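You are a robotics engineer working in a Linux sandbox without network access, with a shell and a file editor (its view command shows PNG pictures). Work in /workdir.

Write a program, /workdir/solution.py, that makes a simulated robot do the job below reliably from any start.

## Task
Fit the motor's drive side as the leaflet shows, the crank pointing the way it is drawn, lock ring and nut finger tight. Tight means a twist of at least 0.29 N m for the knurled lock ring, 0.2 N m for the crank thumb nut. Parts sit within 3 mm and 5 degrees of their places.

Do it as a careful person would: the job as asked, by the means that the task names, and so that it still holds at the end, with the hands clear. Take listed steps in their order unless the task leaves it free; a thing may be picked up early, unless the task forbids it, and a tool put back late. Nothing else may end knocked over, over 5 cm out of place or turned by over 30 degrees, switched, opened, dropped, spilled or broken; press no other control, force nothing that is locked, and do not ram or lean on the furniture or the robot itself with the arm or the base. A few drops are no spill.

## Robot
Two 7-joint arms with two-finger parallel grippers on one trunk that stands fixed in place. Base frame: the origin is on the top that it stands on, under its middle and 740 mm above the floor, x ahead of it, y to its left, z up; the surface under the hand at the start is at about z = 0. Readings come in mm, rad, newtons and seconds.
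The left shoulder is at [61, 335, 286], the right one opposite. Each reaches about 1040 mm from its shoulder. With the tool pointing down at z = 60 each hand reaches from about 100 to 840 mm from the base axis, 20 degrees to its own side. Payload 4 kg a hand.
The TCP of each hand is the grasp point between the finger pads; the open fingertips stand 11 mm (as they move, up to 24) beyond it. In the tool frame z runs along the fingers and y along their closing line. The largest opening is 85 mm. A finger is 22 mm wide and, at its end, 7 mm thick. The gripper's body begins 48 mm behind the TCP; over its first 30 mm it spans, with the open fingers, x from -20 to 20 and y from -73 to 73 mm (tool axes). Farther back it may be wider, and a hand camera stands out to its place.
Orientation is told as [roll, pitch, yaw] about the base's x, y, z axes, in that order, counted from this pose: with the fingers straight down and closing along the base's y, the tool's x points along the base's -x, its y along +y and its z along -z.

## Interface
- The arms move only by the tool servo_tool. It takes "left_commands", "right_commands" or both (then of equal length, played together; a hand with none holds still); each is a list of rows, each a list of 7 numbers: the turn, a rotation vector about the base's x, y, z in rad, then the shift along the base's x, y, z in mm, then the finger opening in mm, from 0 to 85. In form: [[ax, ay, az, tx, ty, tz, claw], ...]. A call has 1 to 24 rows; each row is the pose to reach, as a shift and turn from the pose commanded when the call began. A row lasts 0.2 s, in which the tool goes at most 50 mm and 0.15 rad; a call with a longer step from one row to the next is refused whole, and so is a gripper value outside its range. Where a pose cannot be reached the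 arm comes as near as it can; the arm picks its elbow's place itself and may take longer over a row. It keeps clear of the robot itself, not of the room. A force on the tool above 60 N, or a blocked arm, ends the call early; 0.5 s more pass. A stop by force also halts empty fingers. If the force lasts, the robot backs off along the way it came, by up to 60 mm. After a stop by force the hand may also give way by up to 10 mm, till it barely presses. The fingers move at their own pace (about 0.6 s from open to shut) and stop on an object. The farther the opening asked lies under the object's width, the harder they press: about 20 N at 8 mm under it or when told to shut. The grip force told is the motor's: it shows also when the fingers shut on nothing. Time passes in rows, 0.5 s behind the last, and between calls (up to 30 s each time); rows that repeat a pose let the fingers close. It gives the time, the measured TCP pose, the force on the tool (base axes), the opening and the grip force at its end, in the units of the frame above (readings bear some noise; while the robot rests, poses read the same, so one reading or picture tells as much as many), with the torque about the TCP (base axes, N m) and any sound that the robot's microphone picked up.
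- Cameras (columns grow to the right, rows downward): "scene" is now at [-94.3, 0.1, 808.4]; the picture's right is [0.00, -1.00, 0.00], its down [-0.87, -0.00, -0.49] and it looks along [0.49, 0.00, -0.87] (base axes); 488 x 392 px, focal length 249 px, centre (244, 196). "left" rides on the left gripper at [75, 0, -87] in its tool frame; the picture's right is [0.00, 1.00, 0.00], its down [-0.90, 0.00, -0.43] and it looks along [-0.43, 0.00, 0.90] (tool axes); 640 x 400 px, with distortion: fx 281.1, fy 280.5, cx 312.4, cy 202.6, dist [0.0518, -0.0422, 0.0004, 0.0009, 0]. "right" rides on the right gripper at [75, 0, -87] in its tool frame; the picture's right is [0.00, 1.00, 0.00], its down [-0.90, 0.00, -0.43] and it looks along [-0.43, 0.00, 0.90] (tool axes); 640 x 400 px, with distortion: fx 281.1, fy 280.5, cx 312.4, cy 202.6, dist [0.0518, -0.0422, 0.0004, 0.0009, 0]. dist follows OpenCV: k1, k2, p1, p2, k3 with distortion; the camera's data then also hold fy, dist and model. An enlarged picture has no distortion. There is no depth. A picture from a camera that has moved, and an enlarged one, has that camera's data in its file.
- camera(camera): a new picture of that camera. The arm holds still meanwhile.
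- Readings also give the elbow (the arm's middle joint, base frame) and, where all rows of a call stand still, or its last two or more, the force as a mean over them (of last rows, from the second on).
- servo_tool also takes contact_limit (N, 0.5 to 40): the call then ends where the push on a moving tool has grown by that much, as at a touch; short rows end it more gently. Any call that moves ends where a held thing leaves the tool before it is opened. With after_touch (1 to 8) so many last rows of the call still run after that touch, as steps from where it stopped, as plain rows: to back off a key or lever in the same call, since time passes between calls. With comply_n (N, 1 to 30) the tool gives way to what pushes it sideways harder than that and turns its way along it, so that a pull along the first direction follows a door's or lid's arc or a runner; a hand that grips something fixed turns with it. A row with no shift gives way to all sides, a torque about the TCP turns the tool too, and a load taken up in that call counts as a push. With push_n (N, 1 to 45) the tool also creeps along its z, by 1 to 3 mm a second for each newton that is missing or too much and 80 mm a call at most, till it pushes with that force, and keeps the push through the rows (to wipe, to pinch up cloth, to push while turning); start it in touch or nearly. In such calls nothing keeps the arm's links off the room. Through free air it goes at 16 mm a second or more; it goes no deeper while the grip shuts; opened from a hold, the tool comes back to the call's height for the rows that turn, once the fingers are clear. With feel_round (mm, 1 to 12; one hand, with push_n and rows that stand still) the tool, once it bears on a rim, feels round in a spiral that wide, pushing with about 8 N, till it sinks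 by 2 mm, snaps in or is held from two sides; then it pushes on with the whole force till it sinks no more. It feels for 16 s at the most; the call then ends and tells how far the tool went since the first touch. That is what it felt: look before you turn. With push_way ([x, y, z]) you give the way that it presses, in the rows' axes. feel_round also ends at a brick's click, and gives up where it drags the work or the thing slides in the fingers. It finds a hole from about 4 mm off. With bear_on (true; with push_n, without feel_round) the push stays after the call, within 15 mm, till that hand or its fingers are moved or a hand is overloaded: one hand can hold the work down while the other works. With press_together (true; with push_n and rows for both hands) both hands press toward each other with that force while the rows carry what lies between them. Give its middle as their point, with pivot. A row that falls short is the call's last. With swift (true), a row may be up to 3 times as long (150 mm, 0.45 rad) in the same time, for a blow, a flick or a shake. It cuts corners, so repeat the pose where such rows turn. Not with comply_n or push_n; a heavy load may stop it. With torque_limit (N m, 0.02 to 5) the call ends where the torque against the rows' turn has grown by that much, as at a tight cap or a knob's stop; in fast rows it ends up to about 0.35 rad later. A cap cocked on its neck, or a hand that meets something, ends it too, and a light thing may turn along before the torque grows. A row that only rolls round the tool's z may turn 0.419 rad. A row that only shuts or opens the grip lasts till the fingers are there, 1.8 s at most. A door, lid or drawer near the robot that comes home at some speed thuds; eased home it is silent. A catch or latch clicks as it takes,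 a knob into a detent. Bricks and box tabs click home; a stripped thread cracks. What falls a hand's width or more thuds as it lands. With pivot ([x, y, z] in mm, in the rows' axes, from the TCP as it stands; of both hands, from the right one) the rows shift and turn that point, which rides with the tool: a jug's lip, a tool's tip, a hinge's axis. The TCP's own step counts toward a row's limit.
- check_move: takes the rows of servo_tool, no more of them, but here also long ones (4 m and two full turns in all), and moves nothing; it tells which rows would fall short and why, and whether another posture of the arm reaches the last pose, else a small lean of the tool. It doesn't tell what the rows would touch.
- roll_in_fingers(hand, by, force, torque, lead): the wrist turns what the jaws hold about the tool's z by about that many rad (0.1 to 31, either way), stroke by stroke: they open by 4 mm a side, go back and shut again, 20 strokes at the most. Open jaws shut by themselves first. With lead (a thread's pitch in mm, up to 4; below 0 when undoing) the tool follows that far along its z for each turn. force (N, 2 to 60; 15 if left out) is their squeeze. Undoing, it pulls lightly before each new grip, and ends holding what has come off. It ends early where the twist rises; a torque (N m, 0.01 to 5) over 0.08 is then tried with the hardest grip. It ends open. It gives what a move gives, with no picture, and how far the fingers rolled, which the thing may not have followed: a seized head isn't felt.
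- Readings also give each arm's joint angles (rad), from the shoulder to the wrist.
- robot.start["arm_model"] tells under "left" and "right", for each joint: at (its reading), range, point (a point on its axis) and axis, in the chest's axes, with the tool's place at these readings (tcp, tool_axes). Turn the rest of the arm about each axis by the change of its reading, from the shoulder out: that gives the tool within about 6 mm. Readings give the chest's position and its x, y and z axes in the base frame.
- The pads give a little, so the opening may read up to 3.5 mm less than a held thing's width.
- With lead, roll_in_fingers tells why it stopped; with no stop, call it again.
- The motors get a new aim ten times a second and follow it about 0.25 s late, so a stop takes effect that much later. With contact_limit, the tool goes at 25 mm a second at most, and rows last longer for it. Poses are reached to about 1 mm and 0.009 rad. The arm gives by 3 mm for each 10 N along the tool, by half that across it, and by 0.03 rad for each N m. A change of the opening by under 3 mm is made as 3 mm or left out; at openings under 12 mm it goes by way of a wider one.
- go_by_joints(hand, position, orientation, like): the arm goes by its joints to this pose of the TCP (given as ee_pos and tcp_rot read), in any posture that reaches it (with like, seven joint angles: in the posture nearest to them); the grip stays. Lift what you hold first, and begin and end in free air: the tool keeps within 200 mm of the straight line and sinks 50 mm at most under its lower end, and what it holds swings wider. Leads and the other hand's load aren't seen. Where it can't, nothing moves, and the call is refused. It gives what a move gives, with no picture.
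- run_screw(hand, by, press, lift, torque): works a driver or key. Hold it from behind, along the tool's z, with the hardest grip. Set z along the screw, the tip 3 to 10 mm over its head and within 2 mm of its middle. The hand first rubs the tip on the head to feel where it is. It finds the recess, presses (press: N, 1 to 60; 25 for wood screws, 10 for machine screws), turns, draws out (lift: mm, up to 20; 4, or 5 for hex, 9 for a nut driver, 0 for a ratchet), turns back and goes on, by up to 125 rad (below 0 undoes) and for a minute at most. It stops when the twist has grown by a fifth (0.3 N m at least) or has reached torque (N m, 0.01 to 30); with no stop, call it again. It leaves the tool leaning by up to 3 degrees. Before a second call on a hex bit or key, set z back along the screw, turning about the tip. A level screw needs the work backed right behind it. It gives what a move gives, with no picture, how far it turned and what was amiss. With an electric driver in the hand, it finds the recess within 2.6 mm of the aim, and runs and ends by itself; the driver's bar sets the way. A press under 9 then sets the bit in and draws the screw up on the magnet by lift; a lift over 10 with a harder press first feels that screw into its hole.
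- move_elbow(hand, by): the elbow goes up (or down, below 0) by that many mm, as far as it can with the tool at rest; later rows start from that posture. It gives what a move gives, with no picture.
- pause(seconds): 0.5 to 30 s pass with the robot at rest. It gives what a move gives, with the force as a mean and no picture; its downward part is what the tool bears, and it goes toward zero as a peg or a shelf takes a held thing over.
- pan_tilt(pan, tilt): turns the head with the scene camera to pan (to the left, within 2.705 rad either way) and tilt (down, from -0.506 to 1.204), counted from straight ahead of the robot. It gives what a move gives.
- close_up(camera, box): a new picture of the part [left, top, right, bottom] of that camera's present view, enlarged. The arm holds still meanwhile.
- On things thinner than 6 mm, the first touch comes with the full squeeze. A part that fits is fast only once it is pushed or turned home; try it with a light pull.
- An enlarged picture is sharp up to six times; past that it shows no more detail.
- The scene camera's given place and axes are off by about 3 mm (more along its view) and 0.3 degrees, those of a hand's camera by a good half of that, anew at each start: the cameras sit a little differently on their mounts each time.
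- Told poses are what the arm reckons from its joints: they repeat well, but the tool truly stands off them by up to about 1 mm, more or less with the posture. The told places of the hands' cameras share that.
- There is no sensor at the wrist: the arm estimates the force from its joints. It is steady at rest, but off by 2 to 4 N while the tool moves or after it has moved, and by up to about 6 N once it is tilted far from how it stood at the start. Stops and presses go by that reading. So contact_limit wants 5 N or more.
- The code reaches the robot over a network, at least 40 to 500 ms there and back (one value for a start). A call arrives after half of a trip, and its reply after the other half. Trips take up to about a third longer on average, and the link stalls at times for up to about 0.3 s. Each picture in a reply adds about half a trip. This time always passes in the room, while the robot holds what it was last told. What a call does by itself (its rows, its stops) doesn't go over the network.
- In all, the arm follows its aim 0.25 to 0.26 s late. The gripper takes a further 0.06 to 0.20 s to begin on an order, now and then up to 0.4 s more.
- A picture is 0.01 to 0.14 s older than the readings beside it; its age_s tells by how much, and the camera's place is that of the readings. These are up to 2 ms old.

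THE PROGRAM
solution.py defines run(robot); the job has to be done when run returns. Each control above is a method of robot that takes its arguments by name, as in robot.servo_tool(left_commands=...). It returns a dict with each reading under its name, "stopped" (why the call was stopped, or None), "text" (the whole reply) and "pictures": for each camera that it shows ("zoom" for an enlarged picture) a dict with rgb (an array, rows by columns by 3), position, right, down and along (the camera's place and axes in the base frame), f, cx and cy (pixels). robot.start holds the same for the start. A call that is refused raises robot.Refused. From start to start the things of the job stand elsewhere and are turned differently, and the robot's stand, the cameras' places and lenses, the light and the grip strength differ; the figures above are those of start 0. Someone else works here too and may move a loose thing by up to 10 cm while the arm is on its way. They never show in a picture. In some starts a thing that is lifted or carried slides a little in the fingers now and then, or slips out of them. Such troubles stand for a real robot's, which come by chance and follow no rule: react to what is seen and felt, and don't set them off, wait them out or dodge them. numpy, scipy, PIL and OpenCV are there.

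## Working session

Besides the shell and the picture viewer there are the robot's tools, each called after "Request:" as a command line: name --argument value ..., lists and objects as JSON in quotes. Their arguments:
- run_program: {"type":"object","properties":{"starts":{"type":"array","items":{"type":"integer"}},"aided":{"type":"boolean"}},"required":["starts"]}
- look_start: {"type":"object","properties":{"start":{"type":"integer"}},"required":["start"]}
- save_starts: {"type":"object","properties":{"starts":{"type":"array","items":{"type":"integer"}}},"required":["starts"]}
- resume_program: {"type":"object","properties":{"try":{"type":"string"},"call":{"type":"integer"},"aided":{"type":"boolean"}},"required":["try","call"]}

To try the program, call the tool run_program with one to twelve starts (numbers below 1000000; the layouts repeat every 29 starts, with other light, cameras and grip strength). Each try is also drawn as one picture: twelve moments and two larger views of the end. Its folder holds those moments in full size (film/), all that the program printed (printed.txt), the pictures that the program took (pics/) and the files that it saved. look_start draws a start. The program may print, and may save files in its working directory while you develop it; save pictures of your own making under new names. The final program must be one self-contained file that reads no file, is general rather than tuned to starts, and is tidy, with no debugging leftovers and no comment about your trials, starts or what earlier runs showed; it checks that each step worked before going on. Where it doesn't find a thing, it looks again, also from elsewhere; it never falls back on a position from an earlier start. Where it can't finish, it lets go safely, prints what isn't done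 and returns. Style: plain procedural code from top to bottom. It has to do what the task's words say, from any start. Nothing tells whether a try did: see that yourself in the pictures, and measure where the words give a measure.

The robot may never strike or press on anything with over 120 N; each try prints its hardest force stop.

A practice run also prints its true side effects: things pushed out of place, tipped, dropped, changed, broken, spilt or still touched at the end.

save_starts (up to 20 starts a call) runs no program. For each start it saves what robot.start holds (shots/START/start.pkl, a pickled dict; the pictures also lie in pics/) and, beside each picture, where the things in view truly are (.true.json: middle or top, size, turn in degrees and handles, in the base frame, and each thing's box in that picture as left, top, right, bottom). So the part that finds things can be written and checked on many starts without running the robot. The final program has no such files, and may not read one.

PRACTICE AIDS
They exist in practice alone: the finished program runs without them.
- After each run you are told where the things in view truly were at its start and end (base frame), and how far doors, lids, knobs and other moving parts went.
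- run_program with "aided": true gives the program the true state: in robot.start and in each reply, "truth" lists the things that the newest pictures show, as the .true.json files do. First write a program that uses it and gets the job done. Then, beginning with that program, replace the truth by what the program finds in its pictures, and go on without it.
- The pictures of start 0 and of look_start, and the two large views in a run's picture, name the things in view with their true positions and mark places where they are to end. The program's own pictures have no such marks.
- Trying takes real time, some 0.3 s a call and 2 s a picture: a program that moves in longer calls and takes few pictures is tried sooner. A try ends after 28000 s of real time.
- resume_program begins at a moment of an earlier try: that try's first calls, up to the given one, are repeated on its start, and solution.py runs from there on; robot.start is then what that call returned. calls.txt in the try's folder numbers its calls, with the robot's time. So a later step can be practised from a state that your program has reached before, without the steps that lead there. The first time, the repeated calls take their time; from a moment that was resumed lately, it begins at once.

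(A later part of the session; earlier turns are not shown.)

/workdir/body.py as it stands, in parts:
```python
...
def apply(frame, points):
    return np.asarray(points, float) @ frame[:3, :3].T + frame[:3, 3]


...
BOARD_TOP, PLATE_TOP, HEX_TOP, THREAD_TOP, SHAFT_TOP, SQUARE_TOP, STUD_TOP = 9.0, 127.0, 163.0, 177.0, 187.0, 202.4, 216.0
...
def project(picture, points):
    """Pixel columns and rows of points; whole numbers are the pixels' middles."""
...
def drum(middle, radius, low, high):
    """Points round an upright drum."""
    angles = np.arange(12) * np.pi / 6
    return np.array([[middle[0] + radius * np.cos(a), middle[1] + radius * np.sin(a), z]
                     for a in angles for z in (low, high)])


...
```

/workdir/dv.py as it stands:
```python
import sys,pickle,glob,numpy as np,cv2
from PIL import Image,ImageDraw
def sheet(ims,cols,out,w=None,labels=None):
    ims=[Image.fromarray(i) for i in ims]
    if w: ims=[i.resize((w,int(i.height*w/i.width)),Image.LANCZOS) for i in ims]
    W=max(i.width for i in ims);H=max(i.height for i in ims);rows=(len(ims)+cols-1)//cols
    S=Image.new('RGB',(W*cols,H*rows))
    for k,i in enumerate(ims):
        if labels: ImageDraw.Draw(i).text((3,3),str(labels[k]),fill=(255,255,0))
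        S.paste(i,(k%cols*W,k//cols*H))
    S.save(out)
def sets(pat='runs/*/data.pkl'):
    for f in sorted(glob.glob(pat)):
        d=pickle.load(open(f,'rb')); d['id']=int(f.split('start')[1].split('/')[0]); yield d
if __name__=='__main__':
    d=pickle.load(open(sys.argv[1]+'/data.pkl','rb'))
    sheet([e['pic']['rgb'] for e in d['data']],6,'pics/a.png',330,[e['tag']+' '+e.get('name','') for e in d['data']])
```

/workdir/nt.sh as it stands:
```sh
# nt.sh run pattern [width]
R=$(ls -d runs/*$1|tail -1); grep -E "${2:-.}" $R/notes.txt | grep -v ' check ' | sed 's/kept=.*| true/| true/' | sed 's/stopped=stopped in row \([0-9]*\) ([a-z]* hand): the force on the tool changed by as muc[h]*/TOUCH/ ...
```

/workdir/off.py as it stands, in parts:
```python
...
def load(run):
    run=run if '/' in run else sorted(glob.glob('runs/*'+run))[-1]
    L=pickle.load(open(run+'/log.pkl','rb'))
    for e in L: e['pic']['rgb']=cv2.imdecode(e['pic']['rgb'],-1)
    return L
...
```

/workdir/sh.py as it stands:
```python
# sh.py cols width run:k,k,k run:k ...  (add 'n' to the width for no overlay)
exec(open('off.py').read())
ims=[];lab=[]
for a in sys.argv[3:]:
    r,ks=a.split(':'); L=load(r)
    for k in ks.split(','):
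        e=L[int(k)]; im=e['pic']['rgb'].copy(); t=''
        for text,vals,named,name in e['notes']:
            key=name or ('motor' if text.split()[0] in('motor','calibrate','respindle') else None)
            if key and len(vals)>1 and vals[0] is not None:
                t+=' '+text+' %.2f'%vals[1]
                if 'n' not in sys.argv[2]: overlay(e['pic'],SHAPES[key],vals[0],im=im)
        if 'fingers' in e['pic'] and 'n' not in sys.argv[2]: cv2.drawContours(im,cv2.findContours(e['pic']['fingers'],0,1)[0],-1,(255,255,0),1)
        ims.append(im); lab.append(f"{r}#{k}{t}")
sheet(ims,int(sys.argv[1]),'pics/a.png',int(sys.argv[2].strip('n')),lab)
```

View /workdir/runs/052_start67/film.png

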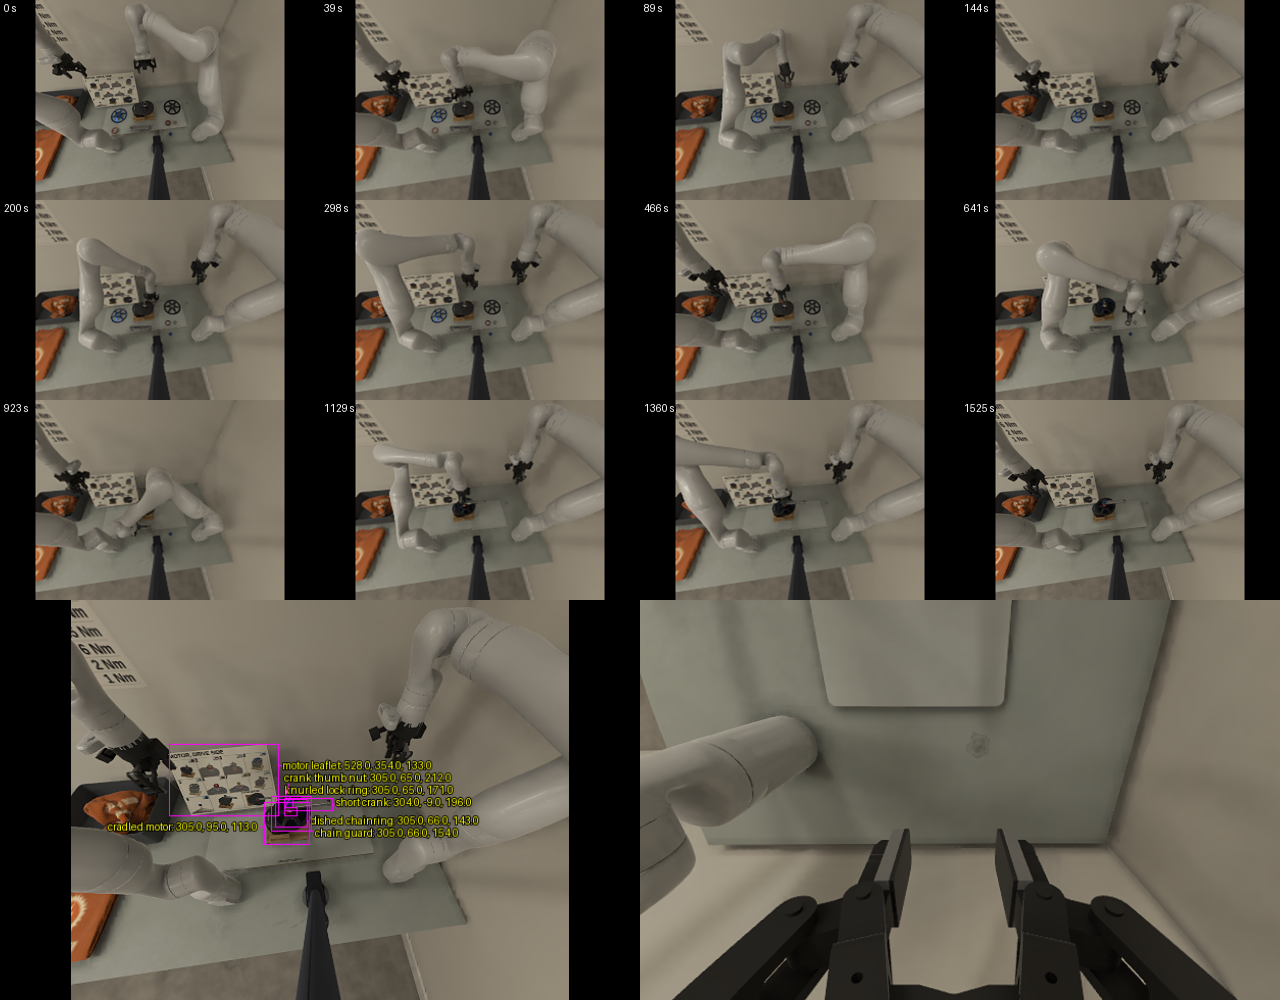

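```bash
cd /workdir && sh nt.sh 052_start67 "hover|TROUBLE|shut|set down|no way|elbow r|hold crank|sight crank" 150 | sed -n '15,200p' | sed 's/force=\[.*//; s/tilt(\([^)]*\))/(\1)/; s/elbow=.*//' | awk '!/hover/ || NR%2==0' | grep -v "chainring\|guard" | cut -c1-140; grep " check " runs/052_start67/notes.txt | cut -c1-200 | head; python3 sh.py 3 420n 052_start67:25,26,24
```

```text
288 #32 TROUBLE the fingers met something beside the seal 
303 #33 hover left [401.8 7.7 153.5] (-0.0 -0.0) yaw 165.0 best=86.82 lean=0.00 
309 #34 TROUBLE the fingers met something beside the seal 
331 #34 hover right [402.0 7.5 153.5] (-0.0 -0.0) yaw 165.0 best=87.44 lean=0.00 
340 #36 TROUBLE the fingers met something beside the seal 
355 #37 hover right [401.7 6.8 153.5] (-0.0 -0.0) yaw 135.0 best=88.31 lean=0.00 
361 #38 TROUBLE the fingers met something beside the seal 
382 #38 hover right [426.6 -7.3 152.7] (6.0 10.4) yaw -30.0 best=93.04 lean=12.00 
387 #39 elbow raised 
398 #39 hover left [402.3 6.3 153.5] (0.0 0.0) yaw 135.0 best=81.92 lean=0.00 
404 #40 TROUBLE the fingers met something beside the seal 
426 #40 hover right [427.0 -6.7 152.7] (6.0 10.4) yaw -30.0 best=89.56 lean=12.00 
436 #42 shut opening=24.40 force=31.20 
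443 #42 set down [460.7 -28.6 46.5] (11.8 3.2) yaw -74.7 choices=238 
450 #42 hover right [460.6 -26.6 144.5] (0.0 -0.0) yaw -75.0 best=5.60 lean=0.00 
459 #44 shut opening=24.40 force=31.80 
495 #48 hover right [118.8 -22.9 147.6] (0.2 1.1) yaw -180.0 best=73.77 lean=1.09 
502 #49 shut opening=51.60 force=29.80 
507 #49 set down [192.1 -27.6 51.9] (8.5 8.4) yaw 134.6 choices=256 
516 #50 hover right [190.1 -25.4 150.3] (-0.0 -0.0) yaw 165.0 best=8.56 lean=0.00 
523 #51 shut opening=51.60 force=31.50 
553 #55 hover left [315.3 325.8 163.3] (0.0 -0.0) yaw -107.7 best=12.41 lean=0.00 
563 #57 shut opening=56.00 force=31.10 
595 #62 hover right [342.4 -176.8 163.3] (-0.0 0.0) yaw 108.7 best=1.76 lean=0.00 
602 #63 shut opening=56.00 force=28.90 
640 #67 hover left [191.6 -110.8 151.9] (0.0 -0.0) yaw 75.0 best=10.75 lean=0.00 
649 #69 shut opening=46.40 force=28.70 
819 #74 hover left [185.1 -171.5 153.3] (0.0 -0.0) yaw 45.0 best=35.74 lean=0.00 
826 #75 shut opening=28.00 force=31.20 
862 #79 hover right [133.8 137.6 153.8] (-1.1 -17.2) yaw -93.7 best=204.34 lean=17.19 
862 #80 sight crank [181.1 200.5 8.0] (-0.5 0.5) yaw -94.5 0.54  | true [175.0, 127.0, 18.0] t0 y-95.0 err [ 0.3 -0.2 -0.3]
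865 #80 hover right [133.3 138.0 153.8] (-1.3 -17.1) yaw -94.4 best=198.46 lean=17.19 
866 #81 sight crank [180.8 200.3 8.6] (-0.1 0.6) yaw -94.4 0.51  | true [175.0, 127.0, 18.0] t0 y-95.0 err [ 0.1 -0.5 -0.2]
872 #81 shut opening=14.40 force=0.30 
873 #81 TROUBLE the fingers did not get the crank 
879 #81 hover right [152.9 157.3 154.7] (-0.7 -9.7) yaw -94.4 best=216.26 lean=9.74 
879 #82 sight crank [186.3 200.7 5.9] (-0.9 0.2) yaw -95.9 0.54  | true [178.0, 128.0, 18.0] t0 y-96.0 err [ 0.6 -0.7 -1.9]
882 #82 hover right [138.8 160.9 153.8] (-1.7 -17.1) yaw -95.8 best=219.28 lean=17.19 
884 #83 sight crank [185.9 201.1 8.4] (-0.0 1.1) yaw -95.9 0.51  | true [178.0, 128.0, 18.0] t0 y-96.0 err [ 0.5 -0.5 -0.4]
889 #83 shut opening=29.60 force=31.70 
890 #83 TROUBLE the fingers did not get the crank 
897 #83 hover right [138.9 160.8 153.8] (-1.7 -17.1) yaw -95.8 best=258.89 lean=17.19 
897 #84 sight crank [185.6 201.1 7.4] (-0.4 0.3) yaw -95.8 0.53  | true [178.0, 128.0, 18.0] t0 y-96.0 err [ 0.2 -0.5 -1. ]
900 #84 hover right [136.2 140.0 153.8] (-1.7 -17.1) yaw -95.7 best=258.44 lean=17.19 
902 #85 sight crank [185.1 201.0 8.3] (-0.3 0.6) yaw -95.8 0.51  | true [178.0, 128.0, 18.0] t0 y-96.0 err [-0.3 -0.6 -0.2]
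907 #85 shut opening=14.80 force=0.50 
909 #85 TROUBLE the fingers did not get the crank 
916 #85 hover right [138.0 160.5 153.8] (-1.7 -17.1) yaw -95.7 best=258.92 lean=17.19 
916 #86 sight crank [189.6 201.8 8.2] (-0.3 0.4) yaw -97.1 0.54  | true [180.0, 129.0, 18.0] t0 y-97.0 err [ 0.6 -0.5 -0.3]
918 #86 hover right [141.6 162.5 153.8] (-2.1 -17.1) yaw -97.0 best=259.52 lean=17.19 
920 #87 sight crank [189.2 201.7 7.8] (-0.1 0.6) yaw -97.1 0.50  | true [180.0, 129.0, 18.0] t0 y-97.0 err [ 0.2 -0.7 -0.9]
925 #87 shut opening=14.40 force=0.50 
927 #87 TROUBLE the fingers did not get the crank 
933 #87 hover right [141.2 162.7 153.8] (-2.1 -17.1) yaw -97.0 best=299.60 lean=17.19 
933 #88 sight crank [194.6 202.4 8.1] (-0.2 0.3) yaw -99.4 0.51  | true [182.0, 130.0, 18.0] t0 y-99.0 err [ 0.6 -0.6 -0.5]
936 #88 hover right [145.0 165.1 153.8] (-2.8 -17.0) yaw -99.3 best=304.27 lean=17.19 
937 #89 sight crank [194.5 202.0 7.9] (-0.2 0.5) yaw -99.4 0.50  | true [182.0, 130.0, 18.0] t0 y-99.0 err [ 0.5 -1.  -0.7]
943 #89 shut opening=12.80 force=6.80 
945 #89 TROUBLE the fingers did not get the crank 
952 #89 hover right [144.9 164.8 153.8] (-2.8 -17.0) yaw -99.3 best=342.34 lean=17.19 
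952 #90 sight crank [199.5 202.7 8.1] (-0.2 0.5) yaw -100.7 0.50  | true [186.0, 131.0, 18.0] t0 y-101.0 err [-0.2 -1.  -0.6]
956 #90 hover right [147.4 156.3 153.0] (8.9 -18.9) yaw -98.8 best=351.53 lean=20.86 
958 #91 sight crank [199.6 202.7 7.7] (-0.2 0.5) yaw -100.7 0.50  | true [186.0, 131.0, 18.0] t0 y-101.0 err [-0.  -1.  -0.9]
963 #91 shut opening=29.60 force=32.10 
964 #91 TROUBLE the fingers did not get the crank 
972 #91 hover right [147.5 156.5 153.0] (8.8 -18.9) yaw -98.8 best=387.51 lean=20.86 
972 #92 sight crank [198.8 203.1 6.8] (-0.9 0.4) yaw -100.4 0.49  | true [185.0, 131.0, 18.0] t0 y-100.0 err [ 0.5 -0.6 -1. ]
977 #92 hover right [146.7 156.2 153.0] (9.0 -18.8) yaw -98.3 best=380.67 lean=20.86 
979 #93 sight crank [198.5 203.0 7.0] (-0.5 0.3) yaw -100.2 0.49  | true [185.0, 131.0, 18.0] t0 y-100.0 err [ 0.5 -0.7 -1.4]
984 #93 shut opening=29.20 force=32.10 
996 #93 set down [452.7 -115.9 52.2] (12.2 -16.9) yaw -88.0 choices=176 
1004 #93 hover right [460.1 -151.6 144.7] (0.0 -0.0) yaw -90.3 best=2.85 lean=0.00 
1004 #94 sight crank [458.9 -86.1 -0.2] (-0.1 0.6) yaw -89.5 0.60  | true [460.0, -160.0, 9.0] t0 y-90.0 err [-0.4 -0.1 -0.1]
1007 #94 hover right [459.5 -152.1 144.7] (-0.0 0.0) yaw -89.5 best=2.12 lean=0.00 
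1008 #95 sight crank [459.2 -86.6 -1.3] (-0.4 -0.4) yaw -89.5 0.58  | true [460.0, -160.0, 9.0] t0 y-90.0 err [-0.2 -0.5 -0.8]
1014 #95 shut opening=26.80 force=31.90 
1015 #96 hold crank [458.7 -86.2 49.3] (-0.1 0.4) yaw -89.6 0.39 | true [460.0, -159.0, 59.0] t0 y-90.0 err [-0.6 -1.2 -0.6]
1022 #97 hold crank [305.1 64.6 228.1] (0.1 -0.3) yaw -89.6 0.45 | true [306.0, -8.0, 237.0] t1 y-90.0 err [-0.5 -1.5 -0. ]
1026 #98 hold crank [304.6 64.5 186.5] (0.8 0.5) yaw -89.6 0.48 | true [305.0, -9.0, 195.0] t1 y-90.0 err [ 0.1 -0.6 -0.6]
1047 #99 hover left [95.6 -116.3 146.5] (0.0 -0.0) yaw 90.0 best=23.29 lean=0.00 
1056 #101 shut opening=27.60 force=32.20 
952 #90 check ['row 5, 6, 7 (row 5: the arm would meet the other arm; short by 22.0 mm and 0.0 rad; another posture of the arm reaches the last pose)'] 
952 #90 check ['row 9, 10, 11 (row 9: the arm would meet the other arm; short by 22.0 mm and 0.0 rad; another posture of the arm reaches the last pose)'] 
952 #90 check ['row 13, 14, 15 (row 13: the arm would meet the other arm; short by 22.0 mm and 0.0 rad; another posture of the arm reaches the last pose)'] 
952 #90 check ['row 17, 18, 19 (row 17: the arm would meet the other arm; short by 22.0 mm and 0.0 rad; another posture of the arm reaches the last pose)'] 
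968 #91 check ['row 8, 9, 10, 11, 12, 13, 14 (row 8: the arm would meet the other arm; short by 22.0 mm and 0.0 rad; another posture of the arm reaches the last pose)'] 
968 #91 check ['row 12, 13, 14, 15, 16, 17, 18 (row 12: the arm would meet the other arm; short by 18.0 mm and 0.0 rad; another posture of the arm reaches the last pose)'] 
968 #91 check ['row 16, 17, 18, 19, 20, 21, 22 (row 16: the arm would meet the other arm; short by 18.0 mm and 0.0 rad; another posture of the arm reaches the last pose)'] 
968 #91 check ['row 12, 13, 14, 19, 20, 21, 22, 23, 24 (row 12: the arm would meet the other arm; short by 12.0 mm and 0.105 rad; another posture of the arm reaches the last pose)'] 
968 #91 check ['row 6, 7, 8, 9, 10 (row 6: the arm would meet the other arm; short by 6.0 mm and 0.0 rad; another posture of the arm reaches the last pose)'] 
968 #91 check ['row 11, 12, 13, 14 (row 11: the arm would meet the other arm; short by 29.0 mm and 0.0 rad; another posture of the arm reaches the last pose)'] 
```

View /workdir/pics/a.png

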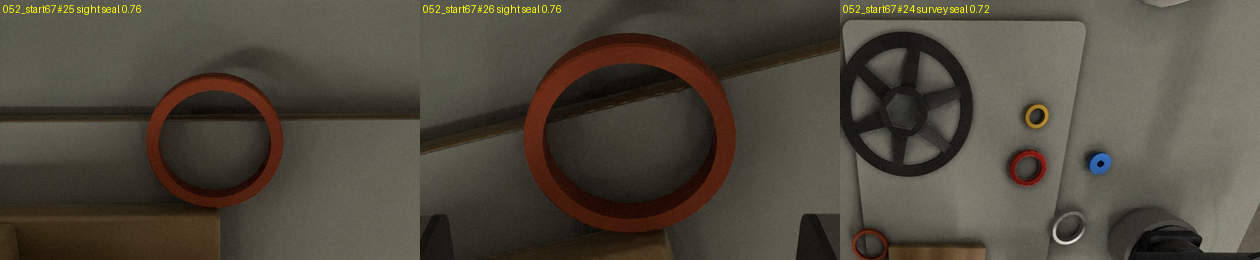

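```bash
cd /workdir && cat > n3.py <<'E'
exec(open('off.py').read())
L=load('052_start67')
ims=[]
for k in (1,17,18,19,20,23):
    e=L[k]; pic=e['pic']; im=pic['rgb'].copy(); im=np.clip(im*1.6,0,255).astype(np.uint8)
    sp=L[10]['spindle']
    for z in (PLATE_TOP,):
        pts=np.vstack([drum(apply(sp,[x,0,0])[:2],64,z,z) for x in (0,-70)])
        for p in project(pic,pts): cv2.circle(im,tuple(int(v) for v in p),2,(0,255,0),-1)
    for p in project(pic,apply(sp,[[-30+a*95,b*70,30] for a in(-1,1) for b in(-1,1)])): cv2.circle(im,tuple(int(v) for v in p),3,(255,0,0),-1)
    ims.append(im)
sheet(ims,3,'pics/a.png',520,[str(k) for k in range(6)])
E
python3 n3.py
```

```text
(no output)
```

View /workdir/pics/a.png

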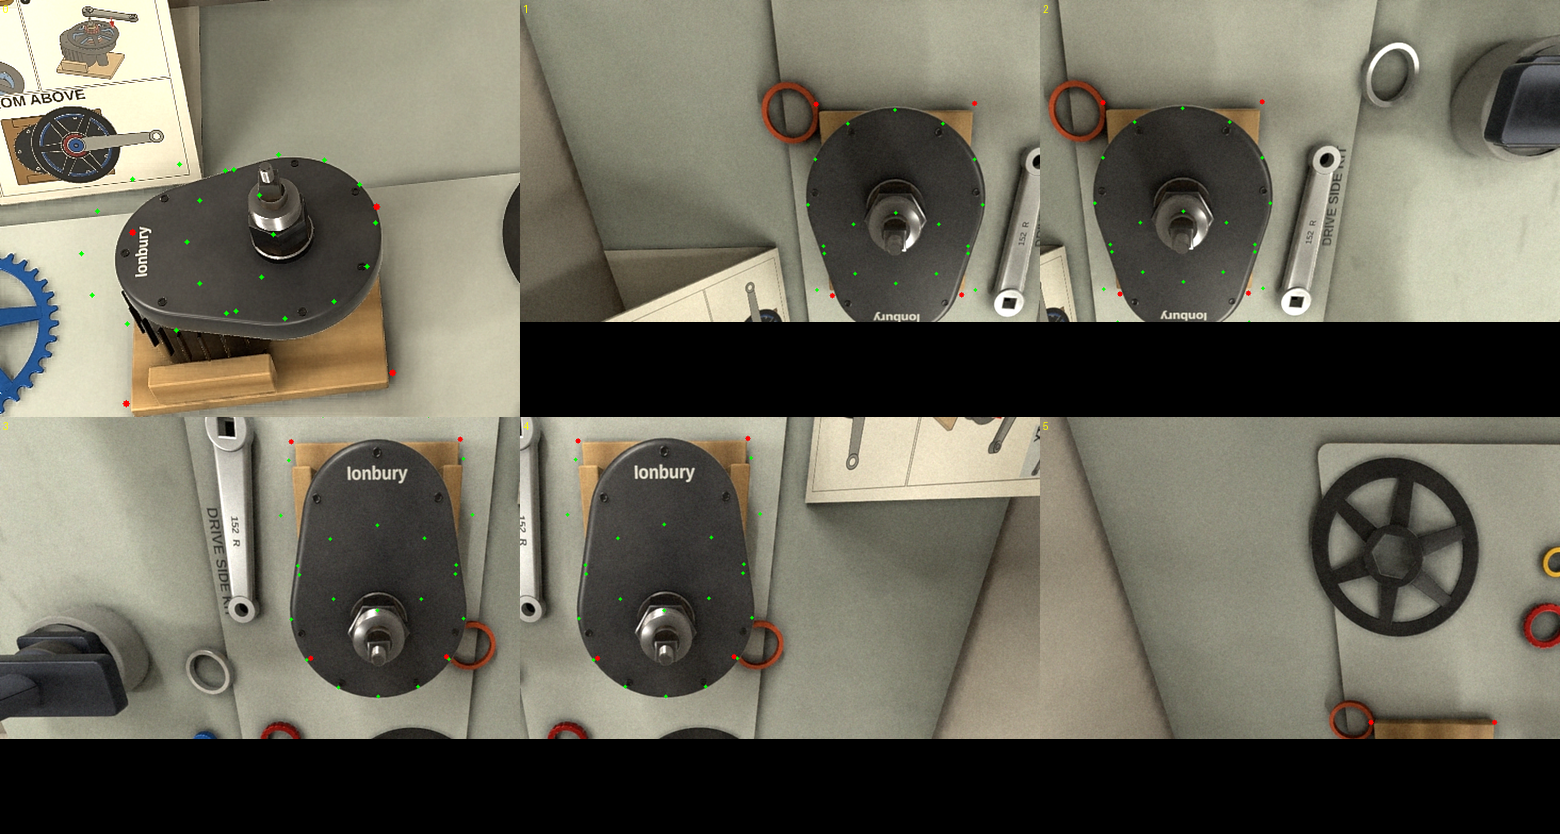

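```bash
cd /workdir && ls runs/052_start67/film/ runs/052_start9/film; sh nt.sh 052_start9 "." 150 | sed -n '17,32p' | sed 's/force=\[.*//; s/tilt(\([^)]*\))/(\1)/'; sh nt.sh 052_start9 "crank" 150 | sed -n '2,9p'
```

```text
runs/052_start67/film/:
00_0s.png
01_39s.png
02_89s.png
03_144s.png
04_200s.png
05_298s.png
06_466s.png
07_641s.png
08_923s.png
09_1129s.png
10_1360s.png
11_1525s.png

runs/052_start9/film:
00_0s.png
01_26s.png
02_69s.png
03_97s.png
04_130s.png
05_163s.png
06_217s.png
07_268s.png
08_425s.png
09_528s.png
10_823s.png
11_1010s.png
72 #8 sight seal [178.0 341.5 9.6] (-0.4 -0.4) yaw 0.0 0.80  | true [177.0, 342.0, 14.0] t0 y2.0 err [ 1.  -0.5  0.1]
74 #8 hover left [244.8 302.9 132.5] (18.0 31.2) yaw 150.0 best=96.50 lean=36.00 elbow=25.43 
75 #9 sight seal [177.0 342.3 9.0] (-0.2 -0.2) yaw -0.0 0.76  | true [177.0, 342.0, 14.0] t0 y2.0 err [-0.1  0.3 -0.5]
78 #9 feel_to short=0.63 stopped= 
80 #9 shut opening=24.40 force=30.10 
87 #9 TROUBLE the left arm was stopped: stopped in row 20 (left hand): the arm was blocked; the commanded pose is now the measured one 
97 #9 feel_to short=35.40 TOUCH 
103 #10 on spindle seal None 0.00 home=0.22 
109 #12 survey chainring [319.6 326.4 6.3] (0.3 -0.2) yaw 41.7 0.67 count=0  | true [315.0, 325.0, 21.0] t0 y-78.0 err [ 4.6  1.3 -3.2]
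109 #12 survey guard [343.3 -178.1 8.0] (-0.0 -0.4) yaw 18.4 0.74 count=0  | true [343.0, -177.0, 20.0] t0 y79.0 err [ 0.3 -1.1 -1. ]
109 #12 survey lock ring [191.3 -110.1 2.7] (-4.2 -12.0) yaw -0.4 0.71 count=0  | true [188.0, -109.0, 15.0] t0 y76.0 err [ 2.1 -0.7 -6.9]
109 #12 survey seal [430.1 2.6 5.0] (-0.4 11.3) yaw -0.8 0.42 count=0  | true [430.0, 4.0, 10.0] t12 y46.0 err [ 0.9 -1.4 -0.5]
109 #12 survey nut [95.8 -115.4 5.6] (-12.5 -16.0) yaw 0.5 0.79 count=0  | true [94.0, -114.0, 7.0] t0 y-158.0 err [-0.1  0.1  5.2]
109 #12 survey bush [185.9 -172.7 5.7] (-3.7 -6.4) yaw 0.0 0.63 count=0  | true [185.0, -172.0, 14.0] t0 y-74.0 err [ 0.4 -0.4 -3.8]
109 #12 survey crank [183.4 202.4 8.3] (2.6 -1.0) yaw -94.2 0.53 count=0  | true [175.0, 127.0, 18.0] t0 y-94.0 err [ 2.9  1.3 -4.2]
109 #12 survey spacer [119.6 -21.5 4.2] (-1.6 -13.2) yaw -0.0 0.72 count=0  | true [118.0, -22.0, 9.0] t11 y113.0 err [ 0.6  0.6 -0.4]
109 #12 survey crank [183.4 202.4 8.3] tilt(2.6 -1.0) yaw -94.2 0.53 count=0  | true [175.0, 127.0, 18.0] t0 y-94.0 err [ 2.9  1.3 -4.2]
496 #51 sight crank [182.7 199.9 6.2] tilt(-1.1 0.5) yaw -94.7 0.54  | true [175.0, 127.0, 18.0] t0 y-95.0 err [ 1.7 -0.7 -1.3]
500 #52 sight crank [182.2 200.0 7.0] tilt(-0.7 0.6) yaw -94.6 0.50  | true [175.0, 127.0, 18.0] t0 y-95.0 err [ 1.3 -0.6 -1.1]
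522 #53 sight crank [370.0 -86.5 6.2] tilt(-1.2 -0.2) yaw -90.2 0.64  | true [369.0, -159.0, 18.0] t0 y-90.0 err [ 0.7 -1.3 -1.2]
525 #54 sight crank [370.4 -86.0 7.7] tilt(-0.5 -0.0) yaw -90.2 0.58  | true [369.0, -159.0, 18.0] t0 y-90.0 err [ 1.1 -0.9 -0.6]
531 #55 hold crank [371.1 -86.4 58.9] tilt(-0.2 0.4) yaw -90.5 0.51 | true [370.0, -159.0, 69.0] t0 y-91.0 err [ 0.5 -1.4 -0.8]
536 #56 hold crank [305.5 64.3 228.2] tilt(0.1 0.3) yaw -89.6 0.51 | true [305.0, -9.0, 238.0] t1 y-90.0 err [ 1.1 -0.7 -0.9]
540 #57 hold crank [305.8 64.1 185.7] tilt(0.0 -0.0) yaw -90.0 0.50 | true [305.0, -9.0, 196.0] t1 y-90.0 err [ 0.8 -0.9 -1.3]
```

View /workdir/runs/052_start67/film/02_89s.png

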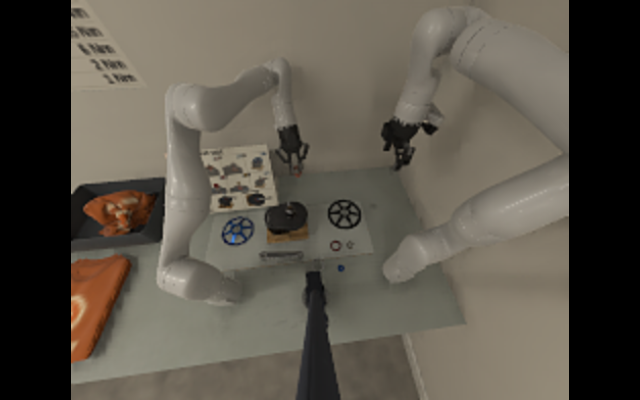

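```bash
cd /workdir && sed -n '25,60p' runs/052_start67/calls.txt | tr '\n' ';'; cat p1.py | head -40
```

```text
25 41.8 s close_up;26 42.5 s check_move;27 45.2 s servo_tool;28 46.8 s servo_tool;29 50.5 s go_by_joints;30 50.8 s close_up;31 51.2 s close_up;32 68.3 s check_move;33 71.4 s servo_tool;34 71.7 s close_up;35 72.5 s check_move;36 73.7 s servo_tool;37 75.3 s servo_tool;38 75.6 s close_up;39 77.0 s servo_tool;40 79.0 s servo_tool;41 81.2 s servo_tool;42 82.5 s servo_tool;43 83.6 s check_move;44 88.6 s servo_tool;45 89.7 s check_move;46 90.9 s servo_tool;47 101.3 s servo_tool;48 102.5 s servo_tool;49 105.1 s servo_tool;50 105.4 s check_move;51 107.6 s servo_tool;52 108.6 s servo_tool;53 108.9 s close_up;54 111.8 s check_move;55 115.8 s servo_tool;56 116.1 s close_up;57 116.5 s close_up;58 129.4 s close_up;59 129.9 s close_up;60 130.4 s close_up;exec(open('off.py').read())
st=pickle.load(open('shots/0/start.pkl','rb'))
now.update(st); now.update(fitted=[],places={},held=dict.fromkeys(HANDS),claw=dict.fromkeys(HANDS,85.)); now['failed grips']=[]
def show(name,pose,n=5):
    t=time.time(); c=sorted(grip_choices(name,pose),key=lambda c:c[0]); print(name,len([x for x in c if x[0]<np.inf]),'%.1fs'%(time.time()-t))
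    for x in c[:n]: print('  %.0f %s %s'%(x[0],x[1],fp(x[2])), fp(np.linalg.inv(x[2])@pose))
now['spindle']=shift(305.6,64)@turn(z=-np.pi/2); now['fitted']=['seal','spacer','chainring','guard','lock ring','bush']
show('crank',shift(183,202,9)@turn(z=np.radians(-94)))
now['spindle']=shift(405,-86)@turn(z=-np.pi/2); now['fitted']+=['crank']
show('nut',shift(280,-136,9))
show('nut',shift(360,-230,9))
now['spindle']=shift(355,-85)@turn(z=-np.pi/2); now['fitted']=[]; now['places']={'crank':shift(225,27,9)@turn(z=np.pi/2)}
show('seal',shift(244,47,9)); show('seal',shift(237,47,25)); show('seal',shift(340,-20,127));
now['places']={}; now['fitted']=['seal','spacer','chainring','guard']; show('lock ring',shift(355,-25,148))
```

```bash
cd /workdir && cat > n3.py <<'E'
exec(open('off.py').read())
ims=[]
for run,ks in (('052_start67',(17,20,23)),('052_start27',(0,)),('052_start45',(0,)),('052_start63',(0,))):
  L=load(run); sp=L[10]['spindle']
  for k in ks:
    e=L[k]; pic=e['pic']; im=pic['rgb'].copy(); im=np.clip(im*1.6,0,255).astype(np.uint8)
    for d,c in ((260,(255,0,0)),(280,(0,255,0)),(300,(0,0,255)),(320,(255,255,0))):
        for p in project(pic,apply(sp,[[a,d,0] for a in range(-600,640,40)])): cv2.circle(im,tuple(int(v) for v in p),1,c,-1)
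    ims.append(im)
sheet(ims,3,'pics/a.png',520,[str(k) for k in range(6)])
E
python3 n3.py
```

```text
(no output)
```

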